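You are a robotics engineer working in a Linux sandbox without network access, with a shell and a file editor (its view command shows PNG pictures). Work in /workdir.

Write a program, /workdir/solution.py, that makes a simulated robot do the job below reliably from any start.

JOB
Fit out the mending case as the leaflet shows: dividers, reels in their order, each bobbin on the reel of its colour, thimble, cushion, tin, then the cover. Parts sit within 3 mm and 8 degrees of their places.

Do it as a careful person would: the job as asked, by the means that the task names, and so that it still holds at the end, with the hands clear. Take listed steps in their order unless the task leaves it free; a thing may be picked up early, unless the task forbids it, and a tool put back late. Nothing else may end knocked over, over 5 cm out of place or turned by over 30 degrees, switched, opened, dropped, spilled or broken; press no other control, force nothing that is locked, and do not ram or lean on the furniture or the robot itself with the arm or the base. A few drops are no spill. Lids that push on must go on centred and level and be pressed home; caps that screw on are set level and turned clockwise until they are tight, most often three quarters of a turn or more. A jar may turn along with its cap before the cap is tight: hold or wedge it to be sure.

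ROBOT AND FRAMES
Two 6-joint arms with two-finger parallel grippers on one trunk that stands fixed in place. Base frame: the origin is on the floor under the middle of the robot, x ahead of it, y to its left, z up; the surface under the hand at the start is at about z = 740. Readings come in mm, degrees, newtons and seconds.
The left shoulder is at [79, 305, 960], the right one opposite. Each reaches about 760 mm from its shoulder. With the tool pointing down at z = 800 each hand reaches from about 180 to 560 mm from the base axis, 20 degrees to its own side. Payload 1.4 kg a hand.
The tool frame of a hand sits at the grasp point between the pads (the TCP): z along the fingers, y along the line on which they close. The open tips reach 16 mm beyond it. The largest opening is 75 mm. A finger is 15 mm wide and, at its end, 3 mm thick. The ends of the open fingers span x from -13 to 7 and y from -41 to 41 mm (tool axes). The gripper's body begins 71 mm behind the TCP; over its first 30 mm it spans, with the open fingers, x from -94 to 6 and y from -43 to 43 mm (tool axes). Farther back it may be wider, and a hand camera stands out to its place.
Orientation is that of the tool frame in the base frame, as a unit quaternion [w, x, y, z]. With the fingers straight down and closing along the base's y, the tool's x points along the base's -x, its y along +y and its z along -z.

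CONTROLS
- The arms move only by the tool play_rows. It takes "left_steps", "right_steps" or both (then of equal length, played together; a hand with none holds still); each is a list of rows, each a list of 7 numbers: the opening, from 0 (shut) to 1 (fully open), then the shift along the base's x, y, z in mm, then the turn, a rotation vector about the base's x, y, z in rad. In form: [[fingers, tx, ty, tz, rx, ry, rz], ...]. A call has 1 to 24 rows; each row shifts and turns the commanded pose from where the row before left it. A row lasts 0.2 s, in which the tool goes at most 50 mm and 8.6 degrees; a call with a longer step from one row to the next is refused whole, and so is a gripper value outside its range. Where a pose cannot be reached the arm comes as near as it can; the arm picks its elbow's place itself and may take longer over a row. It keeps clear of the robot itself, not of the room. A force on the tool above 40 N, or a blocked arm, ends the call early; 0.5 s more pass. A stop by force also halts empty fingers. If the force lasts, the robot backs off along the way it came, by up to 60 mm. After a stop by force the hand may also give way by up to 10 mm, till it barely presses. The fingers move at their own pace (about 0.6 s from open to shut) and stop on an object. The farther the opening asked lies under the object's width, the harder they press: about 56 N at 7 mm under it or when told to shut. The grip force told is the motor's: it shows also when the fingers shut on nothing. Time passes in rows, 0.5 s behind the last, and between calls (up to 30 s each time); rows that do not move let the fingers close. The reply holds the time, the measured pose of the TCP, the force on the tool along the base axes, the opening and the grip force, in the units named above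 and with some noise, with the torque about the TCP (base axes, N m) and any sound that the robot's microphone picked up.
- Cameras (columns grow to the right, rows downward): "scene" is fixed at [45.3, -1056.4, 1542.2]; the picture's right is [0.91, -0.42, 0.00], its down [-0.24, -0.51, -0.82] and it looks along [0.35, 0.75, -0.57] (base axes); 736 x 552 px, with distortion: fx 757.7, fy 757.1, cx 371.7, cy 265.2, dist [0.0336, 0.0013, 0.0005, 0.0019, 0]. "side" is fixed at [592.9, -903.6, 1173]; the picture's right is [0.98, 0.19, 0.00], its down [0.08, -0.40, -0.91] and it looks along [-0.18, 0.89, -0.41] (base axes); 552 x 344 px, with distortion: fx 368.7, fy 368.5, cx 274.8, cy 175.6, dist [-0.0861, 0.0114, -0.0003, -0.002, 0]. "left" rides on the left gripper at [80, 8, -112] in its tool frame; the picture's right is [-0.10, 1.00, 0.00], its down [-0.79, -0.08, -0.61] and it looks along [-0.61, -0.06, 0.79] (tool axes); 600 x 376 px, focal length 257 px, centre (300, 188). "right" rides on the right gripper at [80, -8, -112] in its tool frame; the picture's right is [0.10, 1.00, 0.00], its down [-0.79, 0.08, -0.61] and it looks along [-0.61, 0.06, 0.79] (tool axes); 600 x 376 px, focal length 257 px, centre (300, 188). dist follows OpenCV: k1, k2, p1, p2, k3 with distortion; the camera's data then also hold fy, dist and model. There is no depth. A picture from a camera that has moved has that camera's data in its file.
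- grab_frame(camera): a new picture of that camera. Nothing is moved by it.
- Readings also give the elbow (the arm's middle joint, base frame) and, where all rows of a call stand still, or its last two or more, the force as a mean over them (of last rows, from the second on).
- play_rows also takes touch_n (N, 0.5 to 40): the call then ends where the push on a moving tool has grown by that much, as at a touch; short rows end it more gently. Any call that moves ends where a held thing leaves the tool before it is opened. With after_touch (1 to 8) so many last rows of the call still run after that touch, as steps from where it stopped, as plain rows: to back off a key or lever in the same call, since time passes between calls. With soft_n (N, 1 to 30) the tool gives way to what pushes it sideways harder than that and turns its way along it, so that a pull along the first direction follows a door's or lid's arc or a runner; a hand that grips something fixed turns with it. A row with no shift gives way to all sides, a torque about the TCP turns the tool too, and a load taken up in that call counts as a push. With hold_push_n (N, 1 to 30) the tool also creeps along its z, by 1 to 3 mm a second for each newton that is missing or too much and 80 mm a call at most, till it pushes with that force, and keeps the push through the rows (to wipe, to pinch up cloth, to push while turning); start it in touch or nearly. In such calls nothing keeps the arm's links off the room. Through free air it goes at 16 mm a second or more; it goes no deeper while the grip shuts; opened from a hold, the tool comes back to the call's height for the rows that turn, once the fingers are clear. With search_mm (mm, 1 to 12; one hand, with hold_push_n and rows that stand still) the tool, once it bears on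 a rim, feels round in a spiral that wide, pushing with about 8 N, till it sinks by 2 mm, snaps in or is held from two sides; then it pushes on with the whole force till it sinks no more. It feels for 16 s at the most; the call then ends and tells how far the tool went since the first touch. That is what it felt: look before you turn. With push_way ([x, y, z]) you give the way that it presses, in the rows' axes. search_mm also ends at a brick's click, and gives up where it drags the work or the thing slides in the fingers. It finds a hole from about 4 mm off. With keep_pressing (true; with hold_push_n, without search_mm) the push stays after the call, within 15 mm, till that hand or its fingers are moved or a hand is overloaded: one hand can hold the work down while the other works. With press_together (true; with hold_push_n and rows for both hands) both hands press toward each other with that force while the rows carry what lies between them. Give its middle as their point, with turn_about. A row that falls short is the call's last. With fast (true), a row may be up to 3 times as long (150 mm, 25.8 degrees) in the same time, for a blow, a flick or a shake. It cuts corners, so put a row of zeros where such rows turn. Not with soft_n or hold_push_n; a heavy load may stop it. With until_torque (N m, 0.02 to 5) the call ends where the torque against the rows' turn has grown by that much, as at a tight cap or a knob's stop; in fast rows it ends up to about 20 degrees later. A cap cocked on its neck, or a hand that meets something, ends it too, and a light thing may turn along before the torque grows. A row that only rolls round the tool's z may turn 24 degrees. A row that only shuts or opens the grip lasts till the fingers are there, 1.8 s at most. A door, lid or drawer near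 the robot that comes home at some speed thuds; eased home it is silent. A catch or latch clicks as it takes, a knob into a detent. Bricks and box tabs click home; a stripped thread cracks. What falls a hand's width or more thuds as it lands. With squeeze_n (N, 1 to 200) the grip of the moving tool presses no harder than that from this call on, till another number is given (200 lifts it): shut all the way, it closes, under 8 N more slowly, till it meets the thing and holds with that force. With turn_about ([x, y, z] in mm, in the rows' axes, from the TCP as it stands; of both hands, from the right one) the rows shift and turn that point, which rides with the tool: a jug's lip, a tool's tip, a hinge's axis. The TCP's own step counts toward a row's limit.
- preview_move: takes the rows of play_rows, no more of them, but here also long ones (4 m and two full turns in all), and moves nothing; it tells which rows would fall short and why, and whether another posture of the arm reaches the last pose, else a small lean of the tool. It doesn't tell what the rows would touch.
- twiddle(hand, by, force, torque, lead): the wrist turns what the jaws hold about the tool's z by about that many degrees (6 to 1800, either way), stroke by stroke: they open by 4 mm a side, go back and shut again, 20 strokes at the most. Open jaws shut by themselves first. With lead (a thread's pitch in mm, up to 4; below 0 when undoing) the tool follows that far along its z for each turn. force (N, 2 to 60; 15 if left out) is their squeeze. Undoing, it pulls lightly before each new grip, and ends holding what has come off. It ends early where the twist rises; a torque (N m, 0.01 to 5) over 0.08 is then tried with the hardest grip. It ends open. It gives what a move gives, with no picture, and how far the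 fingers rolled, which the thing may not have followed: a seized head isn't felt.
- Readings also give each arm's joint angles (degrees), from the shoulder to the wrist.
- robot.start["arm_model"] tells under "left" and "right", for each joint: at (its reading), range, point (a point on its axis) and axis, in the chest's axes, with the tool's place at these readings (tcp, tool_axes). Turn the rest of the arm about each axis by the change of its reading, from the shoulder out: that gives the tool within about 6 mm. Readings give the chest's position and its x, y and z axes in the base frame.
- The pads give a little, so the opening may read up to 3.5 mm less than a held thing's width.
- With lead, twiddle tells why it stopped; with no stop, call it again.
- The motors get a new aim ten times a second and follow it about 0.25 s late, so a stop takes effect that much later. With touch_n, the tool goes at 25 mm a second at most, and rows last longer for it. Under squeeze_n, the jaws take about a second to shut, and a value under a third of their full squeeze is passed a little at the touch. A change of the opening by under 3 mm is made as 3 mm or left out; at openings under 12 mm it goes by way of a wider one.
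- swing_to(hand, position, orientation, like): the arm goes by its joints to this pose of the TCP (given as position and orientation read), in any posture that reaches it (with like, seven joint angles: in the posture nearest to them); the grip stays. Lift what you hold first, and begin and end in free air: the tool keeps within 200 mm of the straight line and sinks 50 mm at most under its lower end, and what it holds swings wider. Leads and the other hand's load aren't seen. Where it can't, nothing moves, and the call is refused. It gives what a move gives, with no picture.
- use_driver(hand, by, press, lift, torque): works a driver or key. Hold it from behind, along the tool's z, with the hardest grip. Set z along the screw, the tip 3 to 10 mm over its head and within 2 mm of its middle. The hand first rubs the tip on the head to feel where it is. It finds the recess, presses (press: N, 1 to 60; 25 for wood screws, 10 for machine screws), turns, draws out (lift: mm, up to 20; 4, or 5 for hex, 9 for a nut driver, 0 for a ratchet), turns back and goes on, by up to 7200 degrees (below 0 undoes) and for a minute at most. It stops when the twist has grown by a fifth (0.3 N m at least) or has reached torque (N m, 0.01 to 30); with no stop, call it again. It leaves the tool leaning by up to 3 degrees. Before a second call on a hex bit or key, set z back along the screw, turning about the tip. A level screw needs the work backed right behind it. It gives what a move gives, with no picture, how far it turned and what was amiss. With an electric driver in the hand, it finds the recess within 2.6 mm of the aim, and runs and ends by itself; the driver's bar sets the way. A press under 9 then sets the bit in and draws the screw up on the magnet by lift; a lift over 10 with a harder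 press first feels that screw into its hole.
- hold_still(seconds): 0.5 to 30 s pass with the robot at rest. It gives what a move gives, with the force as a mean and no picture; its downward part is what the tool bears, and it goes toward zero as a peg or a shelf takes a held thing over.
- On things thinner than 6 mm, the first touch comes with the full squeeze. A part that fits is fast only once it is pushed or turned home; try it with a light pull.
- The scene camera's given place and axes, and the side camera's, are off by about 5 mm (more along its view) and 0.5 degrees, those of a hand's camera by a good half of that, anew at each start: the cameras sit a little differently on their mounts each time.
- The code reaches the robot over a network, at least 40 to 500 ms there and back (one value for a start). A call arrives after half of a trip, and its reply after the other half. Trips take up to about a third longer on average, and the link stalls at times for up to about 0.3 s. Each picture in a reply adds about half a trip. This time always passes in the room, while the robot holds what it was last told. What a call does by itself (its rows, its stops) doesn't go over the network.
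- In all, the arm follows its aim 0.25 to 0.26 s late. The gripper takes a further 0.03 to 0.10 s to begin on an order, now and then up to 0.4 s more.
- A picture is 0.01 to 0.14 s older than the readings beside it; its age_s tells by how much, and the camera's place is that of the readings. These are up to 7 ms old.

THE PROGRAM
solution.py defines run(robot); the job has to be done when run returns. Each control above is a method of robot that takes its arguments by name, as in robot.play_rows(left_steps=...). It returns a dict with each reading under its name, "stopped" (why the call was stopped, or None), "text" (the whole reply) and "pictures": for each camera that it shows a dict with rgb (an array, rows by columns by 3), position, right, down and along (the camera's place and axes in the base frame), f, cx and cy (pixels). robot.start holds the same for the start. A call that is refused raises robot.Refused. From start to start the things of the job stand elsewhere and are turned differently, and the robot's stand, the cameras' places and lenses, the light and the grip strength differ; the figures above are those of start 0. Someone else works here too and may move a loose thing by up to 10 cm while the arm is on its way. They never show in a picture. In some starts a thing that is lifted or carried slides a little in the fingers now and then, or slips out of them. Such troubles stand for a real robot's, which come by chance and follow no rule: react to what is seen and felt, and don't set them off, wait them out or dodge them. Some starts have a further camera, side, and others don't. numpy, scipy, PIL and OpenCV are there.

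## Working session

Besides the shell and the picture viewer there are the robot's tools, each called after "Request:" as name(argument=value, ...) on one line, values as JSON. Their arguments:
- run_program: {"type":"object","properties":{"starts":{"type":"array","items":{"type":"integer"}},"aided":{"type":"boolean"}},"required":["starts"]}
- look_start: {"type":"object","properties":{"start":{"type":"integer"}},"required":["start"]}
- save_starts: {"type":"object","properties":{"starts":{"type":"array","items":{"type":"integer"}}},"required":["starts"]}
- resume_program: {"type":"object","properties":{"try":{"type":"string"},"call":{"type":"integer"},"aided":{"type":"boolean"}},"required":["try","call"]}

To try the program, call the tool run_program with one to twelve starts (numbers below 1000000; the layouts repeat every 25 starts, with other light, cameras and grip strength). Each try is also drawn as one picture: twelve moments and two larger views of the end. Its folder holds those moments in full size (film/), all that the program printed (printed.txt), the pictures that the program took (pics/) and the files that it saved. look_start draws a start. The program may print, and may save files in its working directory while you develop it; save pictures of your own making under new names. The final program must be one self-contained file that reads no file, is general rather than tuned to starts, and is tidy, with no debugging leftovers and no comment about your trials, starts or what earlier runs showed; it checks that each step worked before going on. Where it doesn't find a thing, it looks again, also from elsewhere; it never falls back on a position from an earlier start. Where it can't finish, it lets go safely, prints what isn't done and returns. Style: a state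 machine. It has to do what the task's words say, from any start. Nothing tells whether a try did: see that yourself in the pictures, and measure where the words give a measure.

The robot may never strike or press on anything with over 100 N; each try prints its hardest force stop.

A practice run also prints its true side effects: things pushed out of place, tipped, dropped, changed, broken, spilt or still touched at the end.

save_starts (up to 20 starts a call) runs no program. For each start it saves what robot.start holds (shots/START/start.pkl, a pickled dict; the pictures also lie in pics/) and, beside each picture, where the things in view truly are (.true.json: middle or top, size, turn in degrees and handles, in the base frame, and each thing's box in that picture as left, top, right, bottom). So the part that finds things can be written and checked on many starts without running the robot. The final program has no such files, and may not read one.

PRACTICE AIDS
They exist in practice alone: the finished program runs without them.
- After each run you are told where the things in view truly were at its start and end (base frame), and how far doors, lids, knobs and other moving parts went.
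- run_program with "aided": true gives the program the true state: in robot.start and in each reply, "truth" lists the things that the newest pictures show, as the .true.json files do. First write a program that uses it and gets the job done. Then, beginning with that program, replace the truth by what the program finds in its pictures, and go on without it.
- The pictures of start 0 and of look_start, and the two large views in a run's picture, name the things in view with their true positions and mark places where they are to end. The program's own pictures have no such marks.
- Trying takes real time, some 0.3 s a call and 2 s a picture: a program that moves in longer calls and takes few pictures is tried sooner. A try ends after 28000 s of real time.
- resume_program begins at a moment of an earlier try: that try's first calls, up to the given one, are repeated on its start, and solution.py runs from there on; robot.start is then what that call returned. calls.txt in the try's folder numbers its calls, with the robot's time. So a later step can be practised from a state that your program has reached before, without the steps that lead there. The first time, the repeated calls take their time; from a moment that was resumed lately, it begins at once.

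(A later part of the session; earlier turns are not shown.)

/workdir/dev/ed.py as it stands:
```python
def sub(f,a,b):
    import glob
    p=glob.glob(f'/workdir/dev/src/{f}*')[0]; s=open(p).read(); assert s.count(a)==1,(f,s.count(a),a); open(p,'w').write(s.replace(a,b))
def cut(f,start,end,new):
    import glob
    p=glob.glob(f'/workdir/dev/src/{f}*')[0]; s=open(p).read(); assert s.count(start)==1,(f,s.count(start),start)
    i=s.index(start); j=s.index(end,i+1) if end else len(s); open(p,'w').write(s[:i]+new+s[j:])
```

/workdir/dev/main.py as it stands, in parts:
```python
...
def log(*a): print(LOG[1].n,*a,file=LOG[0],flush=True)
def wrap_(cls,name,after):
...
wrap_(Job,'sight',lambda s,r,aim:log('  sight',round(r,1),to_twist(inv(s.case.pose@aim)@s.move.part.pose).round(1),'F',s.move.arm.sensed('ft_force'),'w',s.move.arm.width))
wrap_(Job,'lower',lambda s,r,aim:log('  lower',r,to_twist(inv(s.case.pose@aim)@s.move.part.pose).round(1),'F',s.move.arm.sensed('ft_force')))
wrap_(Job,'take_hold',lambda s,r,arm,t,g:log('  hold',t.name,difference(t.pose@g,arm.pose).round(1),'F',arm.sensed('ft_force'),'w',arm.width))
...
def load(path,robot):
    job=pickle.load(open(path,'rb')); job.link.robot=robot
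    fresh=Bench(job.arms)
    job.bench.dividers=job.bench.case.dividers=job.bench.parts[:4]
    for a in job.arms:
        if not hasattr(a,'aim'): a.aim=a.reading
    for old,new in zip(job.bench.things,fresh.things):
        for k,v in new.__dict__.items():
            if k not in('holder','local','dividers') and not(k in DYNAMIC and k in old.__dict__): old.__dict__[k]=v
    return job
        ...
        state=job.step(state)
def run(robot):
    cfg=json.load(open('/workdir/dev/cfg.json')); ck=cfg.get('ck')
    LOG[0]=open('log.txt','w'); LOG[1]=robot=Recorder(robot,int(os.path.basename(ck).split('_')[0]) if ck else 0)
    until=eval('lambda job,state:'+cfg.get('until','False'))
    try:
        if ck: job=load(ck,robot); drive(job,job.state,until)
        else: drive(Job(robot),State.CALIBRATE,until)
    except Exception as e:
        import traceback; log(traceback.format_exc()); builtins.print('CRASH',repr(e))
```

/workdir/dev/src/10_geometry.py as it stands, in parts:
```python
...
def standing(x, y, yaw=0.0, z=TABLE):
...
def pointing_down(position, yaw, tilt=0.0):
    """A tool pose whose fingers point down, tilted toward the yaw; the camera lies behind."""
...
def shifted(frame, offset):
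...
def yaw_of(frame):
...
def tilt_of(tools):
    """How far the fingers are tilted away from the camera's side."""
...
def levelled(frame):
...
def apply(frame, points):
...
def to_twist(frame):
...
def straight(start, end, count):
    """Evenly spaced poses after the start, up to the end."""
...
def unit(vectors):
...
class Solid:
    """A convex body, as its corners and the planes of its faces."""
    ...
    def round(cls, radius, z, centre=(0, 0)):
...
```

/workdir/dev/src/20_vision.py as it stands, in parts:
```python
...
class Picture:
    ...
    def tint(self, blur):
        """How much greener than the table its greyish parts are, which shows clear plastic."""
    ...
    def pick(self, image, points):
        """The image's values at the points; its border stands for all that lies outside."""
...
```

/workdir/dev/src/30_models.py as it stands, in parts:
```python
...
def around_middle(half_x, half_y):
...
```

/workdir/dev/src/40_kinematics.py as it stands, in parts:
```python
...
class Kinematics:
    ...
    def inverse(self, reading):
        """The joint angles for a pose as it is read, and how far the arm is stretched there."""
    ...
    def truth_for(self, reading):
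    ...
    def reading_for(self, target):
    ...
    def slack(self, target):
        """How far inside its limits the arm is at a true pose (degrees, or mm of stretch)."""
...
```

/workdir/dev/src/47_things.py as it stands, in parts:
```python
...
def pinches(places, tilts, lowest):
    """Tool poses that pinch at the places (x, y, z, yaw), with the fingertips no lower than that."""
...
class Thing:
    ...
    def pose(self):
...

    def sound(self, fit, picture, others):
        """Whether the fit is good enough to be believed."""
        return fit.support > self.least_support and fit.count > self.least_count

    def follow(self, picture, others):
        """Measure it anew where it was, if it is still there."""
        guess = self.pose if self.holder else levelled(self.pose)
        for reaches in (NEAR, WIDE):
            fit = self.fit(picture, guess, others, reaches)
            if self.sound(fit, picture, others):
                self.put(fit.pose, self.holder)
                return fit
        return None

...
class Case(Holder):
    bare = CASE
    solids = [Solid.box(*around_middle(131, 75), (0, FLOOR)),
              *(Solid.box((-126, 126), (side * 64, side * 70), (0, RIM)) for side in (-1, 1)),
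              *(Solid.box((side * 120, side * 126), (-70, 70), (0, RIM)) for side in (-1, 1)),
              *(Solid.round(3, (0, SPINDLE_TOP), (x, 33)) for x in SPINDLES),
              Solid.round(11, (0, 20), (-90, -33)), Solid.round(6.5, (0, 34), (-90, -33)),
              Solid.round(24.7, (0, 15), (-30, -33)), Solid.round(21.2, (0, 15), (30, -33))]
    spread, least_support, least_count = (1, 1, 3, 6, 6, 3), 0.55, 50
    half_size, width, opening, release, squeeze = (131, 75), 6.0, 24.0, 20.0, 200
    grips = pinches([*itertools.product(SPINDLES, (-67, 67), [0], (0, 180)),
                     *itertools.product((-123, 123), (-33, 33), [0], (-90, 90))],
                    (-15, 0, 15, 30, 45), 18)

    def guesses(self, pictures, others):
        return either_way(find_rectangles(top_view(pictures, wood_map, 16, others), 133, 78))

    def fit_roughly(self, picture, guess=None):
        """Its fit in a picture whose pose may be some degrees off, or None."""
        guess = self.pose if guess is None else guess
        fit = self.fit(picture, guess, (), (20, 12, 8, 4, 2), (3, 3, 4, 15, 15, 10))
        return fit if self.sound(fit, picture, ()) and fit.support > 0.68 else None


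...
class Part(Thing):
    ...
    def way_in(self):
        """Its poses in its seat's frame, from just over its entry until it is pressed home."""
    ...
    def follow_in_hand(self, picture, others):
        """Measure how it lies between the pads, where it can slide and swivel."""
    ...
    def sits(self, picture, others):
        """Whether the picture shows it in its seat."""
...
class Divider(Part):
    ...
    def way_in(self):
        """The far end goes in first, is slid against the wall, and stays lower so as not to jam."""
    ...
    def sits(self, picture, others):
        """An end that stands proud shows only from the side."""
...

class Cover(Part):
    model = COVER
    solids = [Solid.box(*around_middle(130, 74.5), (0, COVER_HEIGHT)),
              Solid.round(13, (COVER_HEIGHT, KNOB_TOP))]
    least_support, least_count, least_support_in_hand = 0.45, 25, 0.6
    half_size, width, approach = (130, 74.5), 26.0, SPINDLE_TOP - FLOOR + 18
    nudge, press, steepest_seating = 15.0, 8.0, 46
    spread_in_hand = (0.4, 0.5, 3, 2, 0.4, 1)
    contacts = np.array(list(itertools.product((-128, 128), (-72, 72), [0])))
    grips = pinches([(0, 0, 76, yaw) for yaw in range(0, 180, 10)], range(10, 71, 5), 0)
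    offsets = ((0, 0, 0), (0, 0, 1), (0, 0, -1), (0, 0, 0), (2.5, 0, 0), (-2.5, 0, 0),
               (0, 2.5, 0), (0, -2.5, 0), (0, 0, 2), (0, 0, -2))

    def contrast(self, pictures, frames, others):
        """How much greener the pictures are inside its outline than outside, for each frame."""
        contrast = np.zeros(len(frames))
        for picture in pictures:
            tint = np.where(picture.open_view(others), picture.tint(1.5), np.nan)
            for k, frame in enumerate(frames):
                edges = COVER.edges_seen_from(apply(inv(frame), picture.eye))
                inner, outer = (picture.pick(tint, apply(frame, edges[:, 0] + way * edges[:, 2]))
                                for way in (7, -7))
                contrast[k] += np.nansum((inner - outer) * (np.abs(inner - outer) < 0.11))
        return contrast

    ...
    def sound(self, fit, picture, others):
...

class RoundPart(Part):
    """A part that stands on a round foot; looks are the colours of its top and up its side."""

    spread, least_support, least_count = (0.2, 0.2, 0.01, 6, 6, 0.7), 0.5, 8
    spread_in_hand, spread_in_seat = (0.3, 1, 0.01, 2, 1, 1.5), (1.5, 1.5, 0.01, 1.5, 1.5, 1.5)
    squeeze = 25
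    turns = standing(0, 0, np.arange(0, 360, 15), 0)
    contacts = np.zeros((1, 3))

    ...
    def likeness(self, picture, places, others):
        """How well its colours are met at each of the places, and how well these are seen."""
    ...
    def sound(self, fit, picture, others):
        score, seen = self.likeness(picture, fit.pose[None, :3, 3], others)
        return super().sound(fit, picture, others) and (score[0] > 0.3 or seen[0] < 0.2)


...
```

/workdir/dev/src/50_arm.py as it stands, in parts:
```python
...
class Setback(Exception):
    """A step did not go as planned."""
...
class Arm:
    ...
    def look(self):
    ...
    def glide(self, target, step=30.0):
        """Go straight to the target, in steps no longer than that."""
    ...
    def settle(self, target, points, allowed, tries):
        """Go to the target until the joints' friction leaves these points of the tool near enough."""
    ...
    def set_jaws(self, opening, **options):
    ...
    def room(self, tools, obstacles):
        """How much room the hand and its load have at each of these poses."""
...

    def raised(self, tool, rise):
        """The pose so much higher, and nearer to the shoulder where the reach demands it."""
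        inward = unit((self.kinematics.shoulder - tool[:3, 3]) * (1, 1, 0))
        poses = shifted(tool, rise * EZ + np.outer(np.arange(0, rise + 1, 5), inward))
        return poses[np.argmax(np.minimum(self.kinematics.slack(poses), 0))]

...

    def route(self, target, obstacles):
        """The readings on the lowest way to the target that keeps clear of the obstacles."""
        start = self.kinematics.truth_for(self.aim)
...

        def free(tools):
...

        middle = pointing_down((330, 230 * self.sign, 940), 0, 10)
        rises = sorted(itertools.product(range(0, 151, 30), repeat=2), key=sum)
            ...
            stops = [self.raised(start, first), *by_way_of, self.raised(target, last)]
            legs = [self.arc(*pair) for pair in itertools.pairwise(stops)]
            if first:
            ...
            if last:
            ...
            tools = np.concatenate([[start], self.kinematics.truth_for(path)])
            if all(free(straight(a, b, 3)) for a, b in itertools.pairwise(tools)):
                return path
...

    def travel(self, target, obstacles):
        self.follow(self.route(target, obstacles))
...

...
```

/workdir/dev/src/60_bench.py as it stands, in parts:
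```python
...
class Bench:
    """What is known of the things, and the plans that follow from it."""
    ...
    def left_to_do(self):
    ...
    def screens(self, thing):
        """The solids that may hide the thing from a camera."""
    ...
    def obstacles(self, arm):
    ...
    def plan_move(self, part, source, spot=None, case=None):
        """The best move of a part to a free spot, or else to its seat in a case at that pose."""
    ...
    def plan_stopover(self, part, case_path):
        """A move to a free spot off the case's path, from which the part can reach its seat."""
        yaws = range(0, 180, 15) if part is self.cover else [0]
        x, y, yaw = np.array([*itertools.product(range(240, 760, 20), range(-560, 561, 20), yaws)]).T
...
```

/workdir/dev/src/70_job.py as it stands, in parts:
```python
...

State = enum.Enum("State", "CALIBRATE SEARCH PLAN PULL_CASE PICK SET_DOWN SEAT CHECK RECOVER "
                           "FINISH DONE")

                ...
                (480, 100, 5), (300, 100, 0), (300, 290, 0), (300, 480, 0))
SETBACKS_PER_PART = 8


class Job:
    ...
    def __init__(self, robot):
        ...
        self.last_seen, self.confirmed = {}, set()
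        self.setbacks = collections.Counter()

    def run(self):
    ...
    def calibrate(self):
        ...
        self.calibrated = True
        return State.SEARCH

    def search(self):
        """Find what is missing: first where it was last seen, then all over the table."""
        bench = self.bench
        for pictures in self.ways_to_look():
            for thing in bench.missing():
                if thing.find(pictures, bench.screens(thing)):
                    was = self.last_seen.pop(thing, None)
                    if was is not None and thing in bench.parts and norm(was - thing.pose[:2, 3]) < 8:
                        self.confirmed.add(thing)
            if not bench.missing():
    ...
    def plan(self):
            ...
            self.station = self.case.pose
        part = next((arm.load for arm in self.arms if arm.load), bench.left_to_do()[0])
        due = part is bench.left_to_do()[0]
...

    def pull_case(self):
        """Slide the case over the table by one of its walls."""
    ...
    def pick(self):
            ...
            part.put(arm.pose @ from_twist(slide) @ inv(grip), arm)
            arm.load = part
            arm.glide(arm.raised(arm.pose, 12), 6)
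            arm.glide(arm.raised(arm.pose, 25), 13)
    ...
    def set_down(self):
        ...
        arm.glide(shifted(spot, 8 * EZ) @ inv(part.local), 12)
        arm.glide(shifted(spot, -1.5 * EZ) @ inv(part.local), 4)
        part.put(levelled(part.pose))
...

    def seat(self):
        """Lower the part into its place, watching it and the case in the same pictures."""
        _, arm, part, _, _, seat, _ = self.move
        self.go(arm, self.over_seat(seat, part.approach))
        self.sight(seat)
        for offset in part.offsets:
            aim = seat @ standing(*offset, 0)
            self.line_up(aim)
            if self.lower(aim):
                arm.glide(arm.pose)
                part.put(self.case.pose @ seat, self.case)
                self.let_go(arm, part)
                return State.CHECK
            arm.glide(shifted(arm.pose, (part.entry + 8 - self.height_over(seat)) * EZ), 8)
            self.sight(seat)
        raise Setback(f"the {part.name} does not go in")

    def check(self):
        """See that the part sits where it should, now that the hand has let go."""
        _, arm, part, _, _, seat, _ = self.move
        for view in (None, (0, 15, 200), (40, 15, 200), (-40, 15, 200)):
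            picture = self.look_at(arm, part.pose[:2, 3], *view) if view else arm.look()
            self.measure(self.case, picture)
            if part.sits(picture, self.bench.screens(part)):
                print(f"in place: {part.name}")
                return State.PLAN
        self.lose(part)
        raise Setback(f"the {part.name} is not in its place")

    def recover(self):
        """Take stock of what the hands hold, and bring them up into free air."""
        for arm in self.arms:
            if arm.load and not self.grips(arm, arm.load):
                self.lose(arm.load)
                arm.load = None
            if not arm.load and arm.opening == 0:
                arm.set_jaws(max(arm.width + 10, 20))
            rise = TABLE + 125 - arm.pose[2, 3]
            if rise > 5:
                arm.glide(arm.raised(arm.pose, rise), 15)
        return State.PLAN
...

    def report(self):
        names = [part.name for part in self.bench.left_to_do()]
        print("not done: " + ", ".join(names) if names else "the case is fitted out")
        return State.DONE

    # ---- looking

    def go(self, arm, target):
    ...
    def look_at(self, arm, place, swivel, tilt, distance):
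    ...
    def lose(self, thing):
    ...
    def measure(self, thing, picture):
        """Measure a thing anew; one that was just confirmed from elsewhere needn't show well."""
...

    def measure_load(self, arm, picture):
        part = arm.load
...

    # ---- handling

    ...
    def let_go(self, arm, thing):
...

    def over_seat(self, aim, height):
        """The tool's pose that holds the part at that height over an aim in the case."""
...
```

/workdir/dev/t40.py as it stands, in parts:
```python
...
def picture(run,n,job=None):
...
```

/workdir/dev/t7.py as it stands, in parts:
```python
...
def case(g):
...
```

View /workdir/v/a.png

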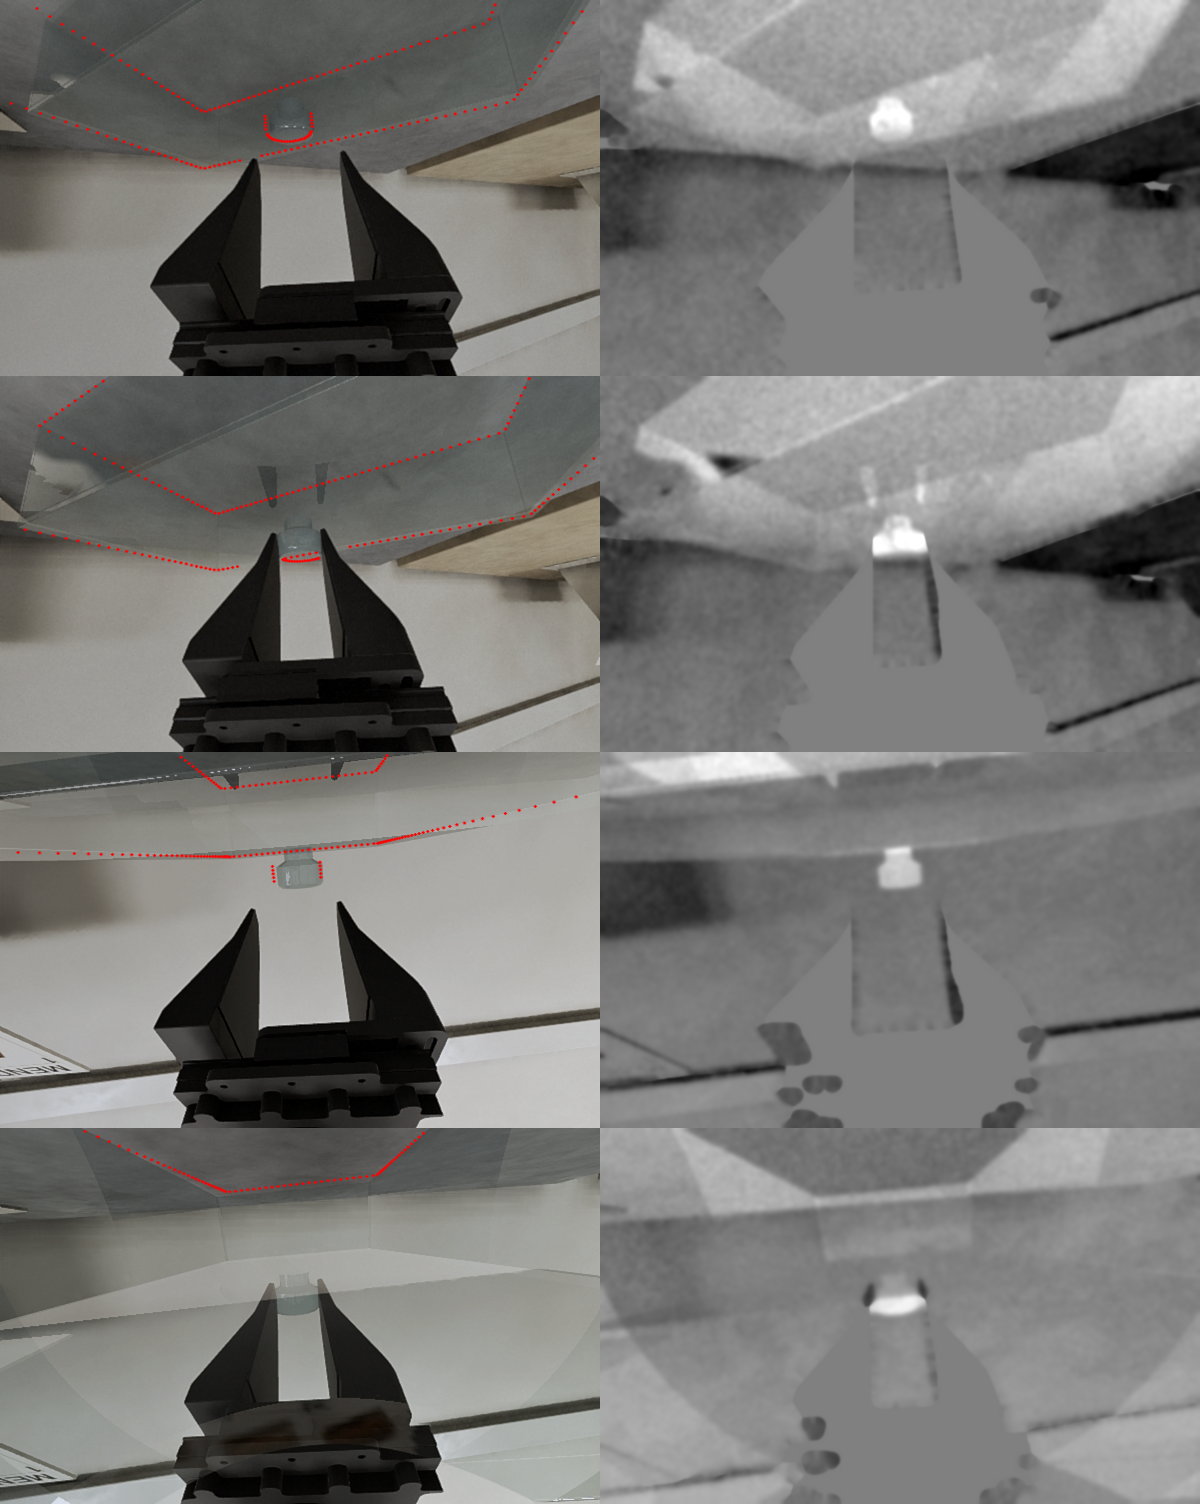

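```bash
cd /workdir/dev; cat > t52.py <<'E'
from t40 import *
job=main.load('/workdir/runs/020_start3/ck/781_SET_DOWN.pk',None); _,arm,part,_,_,spot,_=job.move
tg=arm.raised(spot@inv(part.local),30); st=arm.kinematics.truth_for(arm.aim); ob=job.bench.obstacles(arm)
print(st[:3,3],tg[:3,3],arm.kinematics.inverse(tg),arm.kinematics.inverse(st),arm.room([st,tg],ob), job.case.pose[:3,3])
for f,l in ((60,60),(120,120),(150,150),(90,30)):
    a,b=arm.raised(st,f),arm.raised(tg,l); P=np.concatenate([straight(st,a,2),arm.kinematics.truth_for(arm.arc(a,b)),straight(b,tg,3)])
    R=np.array([arm.room(P,[o]) for o in ob]); print(f,l,R.min(0).round(),R.argmin(0))
E
python t52.py; cat t30.py
```

```text
[772.66 442.91 849.37] [469.04 -80.   851.27] (array([-54.94,  44.94,  98.31, -21.82, -50.56, -25.27]), np.float64(382.0346795170102)) (array([11.93, 73.04, 45.3 , -8.16,  2.87,  1.05]), np.float64(496.786255445693)) [26.13 22.97] [502.47 152.35 739.57]
60 60 [ 30.  30.  30.  30.  23. -16. -53. -75. -66. -47. -25.  -1.  24.  25.  25.  29.  30.  30.  30.  28.  23.] [ 0  0  0  0 17 17 17 17 17 17 17 17 17 12 12 30  0  0  0  5  4]
120 120 [ 30.  30.  30.  30.  27. -13. -50. -51. -34. -14.   7.  30.  30.  30.  30.  30.  30.  30.  30.  30.  23.] [ 0  0  0  0 17 17 17 17 17 17 17  0  0  0  0  0  0  0  0  0  4]
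150 150 [ 30.  30.  30.  30.  28. -10. -35. -29. -12.   6.  27.  30.  30.  30.  30.  30.  30.  30.  30.  30.  23.] [ 0  0  0  0 17 17 17 17 17 17 17  0  0  0  0  0  0  0  0  0  4]
90 30 [ 30.  30.  30.  30.  23. -16. -54. -71. -69. -52. -32. -10.  13.   8.  11.  26.  28.  28.  28.  28.  23.] [ 0  0  0  0 17 17 17 17 17 17 17 17 12 12 30 26  6  5  5  5  4]
"""planner dry run on the 25 layouts"""
from lib import *
from lay2 import truth
import time,sys
COV={0:(670,280,66,745,-149,-4.5),1:(720,352,141,772,-143,-4.5),6:(720,400,100,715,12,0),8:(725,405,128,823,-18,-3),11:(728,277,151,766,-127,4.5),13:(656,424,0,718,90,0),17:(800,283,71,841,-177,0)}
class R: Refused=Exception
def make(s):
    R.start=pickle.load(open(f'/workdir/shots/{s}/start.pkl','rb')); link=Link(R); arms=[Arm(link,'right'),Arm(link,'left')]; b=Bench(arms); T=truth(s)
    nm={'mending case':'case','long divider':'rack','pin cushion':'cushion','button tin':'tin'}
    for t in T:
        n=nm.get(t['name'],t['name'].replace('cotton ',''))
        for th in b.things:
            if th.name==n: th.put(standing(*t['centre'][:2],t['yaw']))
    if s in COV: c=COV[s]
    else:
        r=b.rack.pose[:2,3]; c=(r[0]+215,r[1]+20,100,max(max(t['centre'][0] for t in T)+75,b.case.pose[0,3]+170),-50,0)
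    b.cover.put(standing(*c[:3])); b.leaflet.put(standing(*c[3:])); b.mark_area(); return b
def draw(b,img,col):
    for th in b.on_table():
        h=cv2.convexHull(((np.array([700,900])-outline(th)[:,::-1])/4*16).astype(np.int32)); cv2.polylines(img,[h],True,col,1,cv2.LINE_AA,4)
if __name__=='__main__':
  ims=[]
  for s in eval(sys.argv[1]):
    b=make(s); t=time.time(); out=[]; img=np.zeros((180,340,3),np.uint8); draw(b,img,(255,255,255)); shown=False
    try:
      for it in range(40):
        if not b.left_to_do(): break
        path=None if shown else b.plan_station()
        if path is not None:
            L=b.loose_parts(); ob=[p for p,w in zip(L,b.in_the_way(path,L)) if w]
            if ob: m=b.plan_stopover(ob[0],path); m.part.put(m.target); out.append(f'clear {m.part.name} {m.arm.side[0]}{tilt_of(m.grip):.0f}')
            else: p=b.plan_pull(path); d=difference(p.path[0],p.path[-1]); b.case.put(p.path[-1]); out.append(f'PULL {p.arm.side[0]} {p.grip[:2,3].round()} t{tilt_of(p.grip):.0f} {d[2:5].round()} -> {b.case.pose[:2,3].round()} {len(p.path)}/{len(path)}')
            continue
        if not shown: draw(b,img,(0,255,0)); shown=True
        part=b.left_to_do()[0]; m=b.plan_move(part,part.pose) or b.plan_stopover(part,b.case.pose[None])
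        if m.seating: part.put(b.case.pose@m.target,b.case)
        else: part.put(m.target)
        if part is b.cover and not m.seating: draw(b,img,(255,0,0))
        out.append(f"{'' if m.seating else '~'}{part.name[:1]}{part.name.split()[-1][:2]}:{m.arm.side[0]}{tilt_of(m.grip):.0f}/{m.cost:.0f}")
    except Setback as e: out.append('SETBACK '+str(e))
    print(s,round(time.time()-t),' '.join(out),flush=True); ims.append(img)
  sheet(ims,'a',5,1,eval(sys.argv[1]))
```

```bash
cd /workdir/dev; python - <<'E'
from ed import *
cut('50',"        middle = pointing_down((330, 230","            legs = [self.arc",'''        halfway = straight(start, target, 2)[0]
        inward = unit((self.kinematics.shoulder - halfway[:3, 3]) * (1, 1, 0))
        detours = np.array([shifted(halfway, 80 * EZ), shifted(halfway, 80 * EZ + 120 * inward),
                            pointing_down((330, 230 * self.sign, 940), 0, 10)])
        detours = [[], *detours[self.kinematics.slack(detours) > 0, None]]
        rises = sorted(itertools.product(range(0, 151, 30), repeat=2), key=sum)
        for detour, (first, last) in itertools.product(detours, rises):
            stops = [self.raised(start, first), *detour, self.raised(target, last)]
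''')
cut('47',"class Cover(Part):","    def contrast(",'''class Cover(Part):
    model = COVER
    solids = [Solid.box(*around_middle(130, 74.5), (0, COVER_HEIGHT)),
              Solid.round(13, (COVER_HEIGHT, KNOB_TOP))]
    least_support, least_count, least_support_in_hand = 0.25, 20, 0.55
    half_size, width, approach = (130, 74.5), 26.0, SPINDLE_TOP - FLOOR + 18
    nudge, press, steepest_seating = 15.0, 8.0, 26
    spread_in_hand, spread_in_seat = (0.4, 0.5, 3, 2, 0.4, 1), (1, 1, 0.5, 1, 1, 2)
    contacts = np.array(list(itertools.product((-128, 128), (-72, 72), [0])))
    grips = pinches([(0, 0, 76, yaw) for yaw in range(0, 180, 10)], range(10, 71, 5), 0)
    offsets = ((0, 0, 0), (0, 0, 1), (0, 0, -1), (0, 0, 0), (2.5, 0, 0), (-2.5, 0, 0),
               (0, 0, 0), (0, 2.5, 0), (0, -2.5, 0), (0, 0, 0), (0, 0, 2), (0, 0, -2))

''')
cut('47',"""    def sound(self, fit, picture, others):
        return (super().sound(fit, picture, others)
                and self.contrast""","class RoundPart(Part):",'''    def sound(self, fit, picture, others):
        """Its outline is faint, so its knob has to show too, as greener than what is beside it."""
        knob = apply(fit.pose, 73 * EZ)
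        aside = unit(np.cross(knob - picture.eye, EZ))
        tints = picture.pick(picture.tint(2.2), knob + np.outer((0, -22, 22), aside))
        return super().sound(fit, picture, others) and tints[0] > tints[1:].min() + 0.02


''')
E
cat > t53.py <<'E'
from t40 import *
import re,time
job=main.load('/workdir/runs/020_start3/ck/781_SET_DOWN.pk',None); _,arm,part,_,_,spot,_=job.move
t=time.time(); print(len(arm.route(arm.raised(spot@inv(part.local),30),job.bench.obstacles(arm))),time.time()-t)
for s,ns in ((2,(703,706,732)),(3,(758,761,772,775)),(5,(796,799,855))):
  for n in ns:
    job,p=picture(f'020_start{s}',n); c=job.bench.cover; f=c.fit(p,c.pose,job.bench.screens(c),NEAR)
    knob=apply(f.pose,73*EZ); aside=unit(np.cross(knob-p.eye,EZ)); print(s,n,round(f.support,2),round(f.count),p.pick(p.tint(2.2),knob+np.outer((0,-22,22),aside))*100,c.sound(f,p,()),c.sits(p,job.bench.screens(c)),to_twist(inv(c.pose)@f.pose).round(1))
E
python t53.py; cd ..; tail -32 runs/020_start3/log.txt | grep -v "fit cover" | cut -c1-130 | tail -22
```

```text
795   sight 0.8 [ 0.1 -0.1 -0.1  0.4  0.5 30. ] F [-3.3 -0.2 -1.7] w 25.1
796   lower False [-0.3 -2.3  0.1  7.5  1.3 19.7] F [0.4 0.6 3.5]
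799    fit case 3 0.93 83 [-0.  -0.1  0.1 -0.9  0.4  0.5]
799   sight 10.4 [-0.4 -2.4  0.1  9.9  2.6 31.7] F [ 2.4  0.7 -4. ] w 25.1
804    fit case 3 0.93 94 [-0.  -0.2  0.2 -1.8  0.7  0.2]
804   sight 3.2 [-0.1 -0.  -0.3  2.3 -1.1 30. ] F [-0.4 -1.5 -2.4] w 25.1
807    fit case 3 0.92 99 [-0.1 -0.   0.1 -0.  -0.   0.4]
807   sight 0.5 [ 0.2 -0.2 -0.1  0.3  0.2 28.7] F [ 1.2  0.  -3.1] w 25.1
811    fit case 3 0.82 143 [ 0.  -0.1  0.1  2.2 -0.7 -1.5]
811   sight 3.6 [ 0.1 -1.6 -0.2  3.1  0.5  0.3] F [ 0.5 -1.1  0.8] w 25.1
811   lower True [ 0.1 -1.6 -0.2  3.1  0.5  0.3] F [ 0.5 -1.1  0.8]
815 STATE CHECK  t=1029 cpu=85
817    fit case 3 0.00 0 [0. 0. 0. 0. 0. 0.]
817    fit case 5 0.00 0 [0. 0. 0. 0. 0. 0.]
817 PRINT CHECK: the case is not where it was
817 STATE RECOVER  t=1030 cpu=85
817 STATE PLAN  t=1030 cpu=85
817 STATE SEARCH  t=1030 cpu=85
823    found case [501.6 150.8 739.4] -87.6
823 STATE PLAN  t=1039 cpu=86
823 STATE FINISH  t=1039 cpu=86
825 PRINT the case is fitted outTraceback (most recent call last):
  File "/workdir/dev/t53.py", line 4, in <module>
    t=time.time(); print(len(arm.route(arm.raised(spot@inv(part.local),30),job.bench.obstacles(arm))),time.time()-t)
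                             ~~~~~~~~~^^^^^^^^^^^^^^^^^^^^^^^^^^^^^^^^^^^^^^^^^^^^^^^^^^^^^^^^^^^^^^
  File "/workdir/dev/src/50_arm.py", line 171, in route
    raise Setback(f"the {self.side} hand has no free way")
lib.Setback: the left hand has no free way
```

```bash
cd /workdir/dev; cat > t52.py <<'E'
from t40 import *
job=main.load('/workdir/runs/020_start3/ck/781_SET_DOWN.pk',None); _,arm,part,_,_,spot,_=job.move
tg=arm.raised(spot@inv(part.local),30); st=arm.kinematics.truth_for(arm.aim); ob=job.bench.obstacles(arm)
print(job.bench.leaflet.pose[:3,3],yaw_of(job.bench.leaflet.pose), yaw_of(spot), yaw_of(part.pose))
h=straight(st,tg,2)[0]; inw=unit((arm.kinematics.shoulder-h[:3,3])*(1,1,0))
for d in (0,120):
  m=shifted(h,80*EZ+d*inw); print(arm.kinematics.slack(m),arm.kinematics.inverse(m))
  for f,l in ((90,90),(150,150)):
    a,b=arm.raised(st,f),arm.raised(tg,l); P=np.concatenate([straight(st,a,2),arm.kinematics.truth_for(arm.arc(a,m)),arm.kinematics.truth_for(arm.arc(m,b)),straight(b,tg,3)])
    R=np.array([arm.room(P,[o]) for o in ob]); print(f,l,R.min(0).round(),R.argmin(0))
E
python t52.py
```

```text
[745.01  -9.47 740.  ] 3.0000000000000004 0.0 8.847120766456534
55.3888749934537 (array([-17.15,  30.83, 104.52, -24.24, -20.25,  -7.63]), np.float64(362.6682172329338))
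90 90 [ 30.  30.  30.  30.  30.  -4. -35.  -6.  26.  30.  30.  30.  30.  30.  30.  30.  30.  28.  23.] [ 0  0  0  0  0 17 17 17 17  0  0  0  0  0  0  0  0  5  4]
150 150 [ 30.  30.  30.  30.  30.  -3. -26.  -2.  26.  30.  30.  30.  30.  30.  30.  30.  30.  30.  23.] [ 0  0  0  0  0 17 17 17 17  0  0  0  0  0  0  0  0  0  4]
32.06987126838166 (array([-19.1 ,   8.93, 135.96, -33.5 , -22.07,  -8.39]), np.float64(249.67289156257615))
90 90 [30. 30. 30. 30. 30. 30. 12.  2. 30. 30. 30. 30. 30. 30. 30. 30. 30. 30. 30. 30. 28. 23.] [ 0  0  0  0  0  0 17 17  0  0  0  0  0  0  0  0  0  0  0  0  5  4]
150 150 [30. 30. 30. 30. 30. 30. 14. 14. 30. 30. 30. 30. 30. 30. 30. 30. 30. 30. 30. 30. 30. 30. 23.] [ 0  0  0  0  0  0 17 17  0  0  0  0  0  0  0  0  0  0  0  0  0  0  4]
```

```bash
cd /workdir/dev; python - <<'E'
from ed import *
cut('50',"        halfway = straight(start, target, 2)[0]","        detours = [[], *",'''        detours = np.array([*(shifted(tool, 60 * EZ + 150 * self.inward(tool))
                              for tool in (start, *straight(start, target, 2))),
                            pointing_down((330, 230 * self.sign, 940), 0, 10)])
''')
cut('50',"    def raised(self, tool, rise):","        return poses[np.argmax",'''    def inward(self, tool):
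        return unit((self.kinematics.shoulder - tool[:3, 3]) * (1, 1, 0))

    def raised(self, tool, rise):
        """The pose so much higher, and nearer to the shoulder where the reach demands it."""
        poses = shifted(tool, rise * EZ + np.outer(np.arange(0, rise + 1, 5), self.inward(tool)))
''')
sub('50',"""            if all(free(straight(a, b, 3)) for a, b in itertools.pairwise(tools)):""","""            if free(tools) and all(free(straight(a, b, 3)) for a, b in itertools.pairwise(tools)):""")
E
python t53.py
```

```text
Traceback (most recent call last):
  File "/workdir/dev/t53.py", line 4, in <module>
    t=time.time(); print(len(arm.route(arm.raised(spot@inv(part.local),30),job.bench.obstacles(arm))),time.time()-t)
                             ~~~~~~~~~^^^^^^^^^^^^^^^^^^^^^^^^^^^^^^^^^^^^^^^^^^^^^^^^^^^^^^^^^^^^^^
  File "/workdir/dev/src/50_arm.py", line 172, in route
    raise Setback(f"the {self.side} hand has no free way")
lib.Setback: the left hand has no free way
```

```bash
cd /workdir/dev; cat > t52.py <<'E'
from t40 import *
job=main.load('/workdir/runs/020_start3/ck/781_SET_DOWN.pk',None); _,arm,part,_,_,spot,_=job.move
tg=arm.raised(spot@inv(part.local),30); st=arm.kinematics.truth_for(arm.aim); ob=job.bench.obstacles(arm)
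for d in (150,250):
  m=shifted(st,60*EZ+d*arm.inward(st)); print(arm.kinematics.slack(m),arm.kinematics.inverse(m))
  for f,l in ((90,90),):
    a,b=arm.raised(st,f),arm.raised(tg,l); P=np.concatenate([straight(st,a,2),arm.kinematics.truth_for(arm.arc(a,m)),arm.kinematics.truth_for(arm.arc(m,b)),straight(b,tg,3)])
    R=np.array([arm.room(P,[o]) for o in ob]); print(f,l,R.min(0).round(),R.argmin(0))
E
python t52.py
```

```text
54.83369430143962 (array([ 12.14,  32.74, 107.1 , -29.66,   3.06,   1.12]), np.float64(354.32437015323313))
90 90 [30. 30. 30. 30. 30. 30. 30. 30. 30.  9.  1. 12. 26. 30. 30. 30. 30. 30. 30. 30. 28. 23.] [ 0  0  0  0  0  0  0  0  0 17 17 17 17  0  0  0  0  0  0  0  5  4]
33.8688347911002 (array([ 12.37,  15.56, 134.  , -39.37,   3.28,   1.21]), np.float64(257.3533281796122))
90 90 [30. 30. 30. 30. 30. 30. 30. 30. 30. 30. 30. 30. 30. 30. 30. 30. 30. 30. 30. 30. 30. 30. 30. 30. 30. 28. 23.] [0 0 0 0 0 0 0 0 0 0 0 0 9 0 0 0 0 0 0 0 0 0 0 0 0 5 4]
```

```bash
cd /workdir/dev; python - <<'E'
from ed import *
cut('50',"    def route(self, target, obstacles):","    def travel(",'''    def ways(self, start, end):
        """Paths of readings from one pose to another: low ones, higher ones, then detours."""
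        rises = sorted(itertools.product(range(0, 151, 30), repeat=2), key=sum)
        detours = np.array([*(shifted(tool, 60 * EZ + pull * self.inward(tool)) for pull in (120, 240)
                              for tool in (start, *straight(start, end, 2))),
                            pointing_down((330, 230 * self.sign, 940), 0, 10)])
        detours = detours[self.kinematics.slack(detours) > 0, None]
        for detour, (first, last) in [*itertools.product([[]], rises),
                                      *itertools.product(detours, ((60, 60), (150, 150)))]:
            stops = [self.raised(start, first), *detour, self.raised(end, last)]
            legs = [self.arc(*pair) for pair in itertools.pairwise(stops)]
            if first:
                legs.insert(0, self.kinematics.reading_for(straight(start, stops[0], first // 30)))
            if last:
                legs.append(self.kinematics.reading_for(straight(stops[-1], end, last // 30)))
            yield np.concatenate(legs)

    def route(self, target, obstacles):
        """The first way to the target that keeps clear of the obstacles."""
        start = self.kinematics.truth_for(self.aim)
        ends = np.array([start, target])
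        room_at_ends = self.room(ends, obstacles)

        def free(tools, enough):
            away = norm(tools[:, None, :3, 3] - ends[:, :3, 3], axis=2)
            needed = (room_at_ends - 1.5 + 0.25 * np.maximum(away - 50, 0)).min(1)
            return (self.room(tools, obstacles) >= np.minimum(needed, enough)).all()

        for enough in (22, 10):
            for path in self.ways(start, target):
                tools = np.concatenate([[start], self.kinematics.truth_for(path)])
                steps = (straight(a, b, 3) for a, b in itertools.pairwise(tools))
                if free(tools, enough) and all(free(step, enough) for step in steps):
                    return path
        raise Setback(f"the {self.side} hand has no free way")

''')
sub('60','yaws = range(0, 180, 15) if part is self.cover else [0]','yaws = [0] if isinstance(part, RoundPart) else range(0, 180, 15)')
sub('70','"CALIBRATE SEARCH PLAN PULL_CASE PICK SET_DOWN SEAT CHECK RECOVER "\n                           "FINISH DONE")','"CALIBRATE SEARCH PLAN PULL_CASE PICK SET_DOWN SEAT CHECK TAKE_OUT "\n                           "RECOVER FINISH DONE")')
sub('70',"""        self.setbacks = collections.Counter()
""","""        self.setbacks, self.attempts, self.doubts = (collections.Counter() for _ in range(3))
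        self.unchecked, self.grip_spoilt = False, False
""")
sub('70',"""            return State.SEARCH
        if not bench.left_to_do():
            return State.FINISH
""","""            return State.SEARCH
        if self.unchecked:
            return State.CHECK
        if not bench.left_to_do():
            return State.FINISH
        due = bench.left_to_do()[0]
        for part in (arm.load for arm in self.arms if arm.load):
            self.move = (part is due and not self.grip_spoilt and bench.plan_move(part, part.pose)
                         or bench.plan_stopover(part, self.case.pose[None]))
            return State.PICK
""")
cut('70',"        part = next((arm.load for arm","    def pull_case(",'''        self.move = bench.plan_move(due, due.pose) or bench.plan_stopover(due, self.case.pose[None])
        return State.PICK

''')
sub('70',"            arm.load = part\n            arm.glide(arm.raised(arm.pose, 12), 6)","            arm.load, self.grip_spoilt = part, False\n            arm.glide(arm.raised(arm.pose, 12), 6)")
sub('70',"arm.glide(shifted(spot, -1.5 * EZ) @ inv(part.local), 4)","arm.glide(shifted(spot, -(4 if self.grip_spoilt else 1.5) * EZ) @ inv(part.local), 4)")
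cut('70',"    def seat(self):","    def recover(",'''    def seat(self):
        """Lower the part into its place, watching the case from the hand that holds the part."""
        _, arm, part, _, _, seat, _ = self.move
        self.go(arm, self.holding_at(shifted(seat, part.approach * EZ)))
        for _ in range(part.tries_per_grip):
            picture = arm.look()
            self.measure(self.case, picture)
            self.measure_load(arm, picture)
            offset = part.offsets[self.attempts[part] % len(part.offsets)]
            over_entry, *stages = seat @ standing(*offset, 0) @ part.way_in()
            self.line_up(over_entry)
            self.attempts[part] += 1
            if self.lower(stages):
                arm.glide(arm.pose)
                part.put(self.case.pose @ seat, self.case)
                self.unchecked = True
                self.let_go(arm, part)
                return State.CHECK
            self.draw_out()
        self.grip_spoilt = True
        raise Setback(f"the {part.name} does not go in")

    def check(self):
        """See that the part sits where it should, now that the hand has let go."""
        _, arm, part, *_ = self.move
        case_seen = False
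        for view in CHECK_VIEWS:
            picture = self.look_at(arm, part.pose[:2, 3], *view) if view else arm.look()
            if self.case.follow(picture, self.bench.screens(self.case)):
                case_seen = True
                if part.sits(picture, self.bench.screens(part)):
                    print(f"in place: {part.name}")
                    self.unchecked = False
                    return State.PLAN
        if not case_seen:
            self.lose(self.case)
            raise Setback("the case is not where it was")
        self.unchecked = False
        self.doubts[part] += 1
        print(f"not seen in its place: {part.name}")
        return State.TAKE_OUT if self.doubts[part] <= RESEATINGS else State.PLAN

    def take_out(self):
        """Take a part that doesn't sit right out again, with the grip that let go of it."""
        _, arm, part, _, grip, _, _ = self.move
        self.go(arm, arm.raised(part.pose @ grip, 60))
        self.measure(self.case, arm.look())
        arm.settle(arm.raised(part.pose @ grip, HOVER), [PINCH], 1.3, 2)
        arm.settle(part.pose @ grip, [PINCH], 1.3, 2)
        arm.set_jaws(0, squeeze_n=part.squeeze)
        if not self.grips(arm, part):
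            self.lose(part)
            raise Setback(f"the {part.name} is not in the case")
        part.put(arm.pose @ inv(grip), arm)
        arm.load, self.grip_spoilt = part, True
        self.draw_out()
        return State.PLAN

''')
sub('70',"SETBACKS_PER_PART = 8\n","CHECK_VIEWS = (None, (45, 15, 200), (-45, 15, 200), (0, 15, 240))\nSETBACKS_PER_PART, RESEATINGS = 8, 2\n")
cut('70',"    def report(self):","    # ---- looking",'''    def report(self):
        doubtful = [part for part, count in self.doubts.items() if count > RESEATINGS]
        names = [part.name for part in (*doubtful, *self.bench.left_to_do())]
        print("not done: " + ", ".join(names) if names else "the case is fitted out")
        return State.DONE

''')
cut('70',"    def over_seat(self, aim, height):","def run(robot):",'''    def holding_at(self, aim):
        """The tool's pose that holds the part at an aim in the case's frame."""
        return self.case.pose @ aim @ inv(self.move.part.local)

    def height_over(self, aim):
        return apply(inv(self.case.pose), self.move.part.pose[:3, 3])[2] - aim[2, 3]

    def sight(self, aim):
        """How far the held part is out of line with an aim in the case."""
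        arm, part = self.move.arm, self.move.part
        self.measure(self.case, arm.look())
        self.feel_load(arm)
        off = apply(inv(self.case.pose @ aim) @ part.pose, part.contacts) - part.contacts
        return norm(off[:, :2], axis=1).max()

    def line_up(self, aim):
        """Bring the part to the aim, as nearly in line as the joints' friction allows."""
        arm, part = self.move.arm, self.move.part
        for allowed in (1.0, 1.3, 1.6):
            arm.settle(self.holding_at(aim), apply(part.local, part.contacts), allowed, 3)
            if self.sight(aim) < allowed + 0.3:
                return

    def lower(self, stages):
        """Lower the part into its seat by stages; False if it catches on the way."""
        _, arm, part, _, _, seat, _ = self.move
        for stage in stages:
            arm.glide(self.holding_at(stage), 4)
            if stage[2, 3] > seat[2, 3] and self.height_over(stage) > 0.4 * part.nudge:
                return False
        self.sight(seat)
        return self.height_over(seat) < SEATED_WITHIN

    def draw_out(self):
        _, arm, part, _, _, seat, _ = self.move
        arm.glide(shifted(arm.pose, (part.approach - self.height_over(seat)) * EZ), 8)


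''')
sub('70',"SETBACKS_PER_PART, RESEATINGS = 8, 2","SETBACKS_PER_PART, RESEATINGS, SEATED_WITHIN = 8, 2, 4.3")
cut('70',"    def measure_load(self, arm, picture):","    # ---- handling",'''    def feel_load(self, arm):
        if not self.grips(arm, arm.load):
            raise Setback(f"the {arm.load.name} has slipped out")

    def measure_load(self, arm, picture):
        self.feel_load(arm)
        arm.load.follow_in_hand(picture, self.bench.screens(arm.load))

''')
sub('47',"return super().sound(fit, picture, others) and (score[0] > 0.3 or seen[0] < 0.2)","return super().sound(fit, picture, others) and (score[0] > 0.3 or seen[0] < 0.2)")
s=open('main.py').read()
s=s.replace("""wrap_(Job,'lower',lambda s,r,aim:log('  lower',r,to_twist(inv(s.case.pose@aim)@s.move.part.pose)""","""wrap_(Job,'lower',lambda s,r,aim:log('  lower',r,to_twist(inv(s.case.pose@s.move.target)@s.move.part.pose)""")
s=s.replace("    fresh=Bench(job.arms)\n","    fresh=Bench(job.arms)\n    for k,v in dict(attempts=collections.Counter(),doubts=collections.Counter(),unchecked=False,grip_spoilt=False).items(): job.__dict__.setdefault(k,v)\n")
open('main.py','w').write(s)
E
python t53.py
```

```text
31 4.034226894378662
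2 703 0.91 159 [5.24 1.53 2.92] True False [ 0.1 -0.1 -4.4  8.6 -6.4  0.8]
2 706 0.84 144 [7.   1.67 2.79] True False [ 0.1 -0.1 -4.4  7.3 -8.2  1. ]
2 732 0.83 85 [ 1.82  0.72 -1.04] True True [0.  0.  0.  1.4 0.6 0.5]
3 758 0.44 42 [7.17 0.07 0.14] True True [-0.   0.  -0.9 -0.  -0.8  0.3]
3 761 0.45 65 [ 5.21 -0.98 -1.24] True True [ 0.  -0.1 -0.3  0.5  1.7  0.7]
3 772 0.43 40 [ 7.2  -0.17 -0.24] True True [ 0.   0.  -0.1  1.  -2.   0.2]
3 775 0.68 105 [ 5.36 -0.62 -1.47] True True [ 0.  -0.2 -1.1 10.3 -3.5  1. ]
5 796 0.64 100 [8.56 4.46 1.32] True True [-0.  -0.   4.4  3.5 -7.1  0.1]
5 799 0.52 91 [9.19 3.7  2.85] True True [ 0.   0.1  2.3  2.1 -3.5  0.1]
5 855 0.88 91 [7.76 3.93 1.28] True False [-0.  -0.  -0.5  4.9  6.2  0.4]
```

```bash
cd /workdir/dev; python - <<'E'
from ed import *
sub('47','''        """Its outline is faint, so its knob has to show too, as greener than what is beside it."""''','''        """Where little of its outline is found, its knob has to be greener than what is beside."""''')
sub('47',"        return super().sound(fit, picture, others) and tints[0] > tints[1:].min() + 0.02","        return (super().sound(fit, picture, others)\n                and (fit.support > 0.65 or tints[0] > tints[1:].min() + 0.02))")
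sub('70',"""        self.move = bench.plan_move(due, due.pose) or bench.plan_stopover(due, self.case.pose[None])
""","""        self.move = bench.plan_move(due, due.pose)
        if not self.move and due in bench.dividers:
            self.station = None
            return State.PLAN
        self.move = self.move or bench.plan_stopover(due, self.case.pose[None])
""")
sub('70',"""        due = bench.left_to_do()[0]
""","""        due = bench.left_to_do()[0]
        self.plans[due] += 1
        if self.plans[due] > PLANS_PER_PART:
            raise Setback(f"there is no headway with the {due.name}")
""")
sub('70',"self.setbacks, self.attempts, self.doubts = (collections.Counter() for _ in range(3))","self.plans, self.setbacks = collections.Counter(), collections.Counter()\n        self.attempts, self.doubts = collections.Counter(), collections.Counter()")
sub('70',"SETBACKS_PER_PART, RESEATINGS, SEATED_WITHIN = 8, 2, 4.3","PLANS_PER_PART, SETBACKS_PER_PART, RESEATINGS = 40, 10, 2\nSEATED_WITHIN = 4.3")
s=open('main.py').read().replace("dict(attempts=","dict(plans=collections.Counter(),attempts="); open('main.py','w').write(s)
E
cat > t54.py <<'E'
from t40 import *
import re
for s in range(10):
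    L=open(f'/workdir/runs/020_start{s}/log.txt').read().splitlines()
    for i,l in enumerate(L):
        m=re.match(r'(\d+) PRINT (\w+): the (.*) is not where it was',l)
        if not m: continue
        n=int(m.group(1)); job,p=picture(f'020_start{s}',n); th=[t for t in job.bench.things if t.name==m.group(3)][0]
        nxt=[x for x in L[i:i+14] if 'found '+th.name in x]; was=th.pose
        if was is None: continue
        moved=norm(np.array(re.search(r'\[(.*?)\]',nxt[0]).group(1).split(),float)[:2]-was[:2,3]) if nxt else -1
        f=th.fit(p,levelled(was) if not th.holder else was,job.bench.screens(th),WIDE)
        print(s,n,m.group(2),th.name,f'tilt {tilt_of(p.tool):.0f} moved {moved:.0f} sup {f.support:.2f} n {f.count:.0f}',np.ravel(th.likeness(p,f.pose[None,:3,3],job.bench.screens(th))) if isinstance(th,RoundPart) else '')
E
python t54.py
```

```text
0 1267 SEAT case tilt 30 moved -1 sup 0.53 n 198 
3 761 PICK cover tilt 70 moved 6 sup 0.45 n 65 
3 817 CHECK case tilt 76 moved 1 sup 0.00 n 0 
5 160 PICK blue bobbin tilt 15 moved 68 sup 0.00 n 0 [0. 1.]
5 206 PULL_CASE case tilt 46 moved 45 sup 0.06 n 13 
5 538 PICK red bobbin tilt 50 moved 2 sup 0.97 n 57 [0. 1.]
6 250 SEAT case tilt 24 moved 306 sup 0.27 n 105 
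8 893 PICK black bobbin tilt 45 moved 1 sup 0.95 n 56 [0. 1.]
8 994 PICK cushion tilt 53 moved 3 sup 0.36 n 34 [0. 0.]
```

```bash
cd /workdir/dev; python - <<'E'
from ed import *
sub('47',"""            if self.sound(fit, picture, others):
                self.put(fit.pose, self.holder)
                return fit""","""            plain = fit.support > 0.8 and fit.count > self.least_count
            if plain or self.sound(fit, picture, others):
                self.put(fit.pose, self.holder)
                return fit""")
sub('47',"(1, 1, 3, 6, 6, 3), 0.55, 50","(1, 1, 3, 6, 6, 3), 0.5, 50")
E
echo '{"ck":"/workdir/runs/020_start9/ck/289_PLAN.pk","until":"job.link.readings[\"time\"]>700 or len(job.bench.left_to_do())<12 and state==State.PICK"}' > cfg.json; ls ../runs/020_start9/ck | grep 289; (python t30.py "list(range(25))" > t30.out 2>&1 &)
```

```text
289_PICK.pk
289_PLAN.pk
```

Request:
resume_program(try="020_start9", call=289)

```text
start 9: the program ran to its end; ended at 512 s after 151 calls; force stops 0; side effects: none; picture: runs/021_start9/film.png
truly, at the start (base frame, mm): mending case middle [499.0, 97.0, 771.0], turned 5.0 degrees; long divider middle [433.0, 388.0, 758.0], turned -86.0 degrees; short divider middle [313.0, 380.0, 758.0], turned -86.0 degrees; short divider middle [353.0, 383.0, 758.0], turned -86.0 degrees; short divider middle [393.0, 385.0, 758.0], turned -86.0 degrees; red cotton reel middle [525.0, -192.0, 759.0], turned -134.0 degrees; red bobbin middle [317.0, 69.0, 746.0], turned -170.0 degrees; blue cotton reel middle [373.0, -77.0, 759.0], turned 84.0 degrees; blue bobbin middle [281.0, -332.0, 746.0], turned -178.0 degrees; green cotton reel middle [419.0, -228.0, 759.0], turned -31.0 degrees; green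 bobbin middle [581.0, -47.0, 746.0], turned -65.0 degrees; black cotton reel middle [481.0, -25.0, 759.0], turned 86.0 degrees; black bobbin middle [518.0, -358.0, 746.0], turned -107.0 degrees; thimble middle [281.0, 245.0, 751.0], turned -106.0 degrees; pin cushion middle [297.0, 141.0, 760.0], turned -145.0 degrees; button tin middle [425.0, -308.0, 763.0], turned 47.0 degrees
truly, at the end (base frame, mm): mending case middle [417.0, -29.0, 771.0], turned 5.0 degrees; long divider middle [417.0, -29.0, 760.0], turned -175.0 degrees; short divider middle [477.0, -25.0, 760.0], turned 95.0 degrees; short divider middle [418.0, -30.0, 760.0], turned 95.0 degrees; short divider middle [357.0, -35.0, 760.0], turned 95.0 degrees; red cotton reel middle [325.0, -4.0, 767.0], turned -115.0 degrees; red bobbin middle [348.0, 219.0, 746.0], turned -141.0 degrees; blue cotton reel middle [333.0, -198.0, 759.0], turned 69.0 degrees; blue bobbin middle [281.0, -332.0, 746.0], turned -178.0 degrees; green cotton reel middle [419.0, -228.0, 759.0], turned -31.0 degrees; green bobbin middle [591.0, -237.0, 746.0], turned -94.0 degrees; black cotton reel middle [472.0, -157.0, 759.0], turned 71.0 degrees; black bobbin middle [518.0, -358.0, 746.0], turned -107.0 degrees; thimble middle [281.0, 245.0, 751.0], turned -106.0 degrees; pin cushion middle [297.0, 141.0, 760.0], turned -145.0 degrees; button tin middle [425.0, -308.0, 763.0], turned 47.0 degrees
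```

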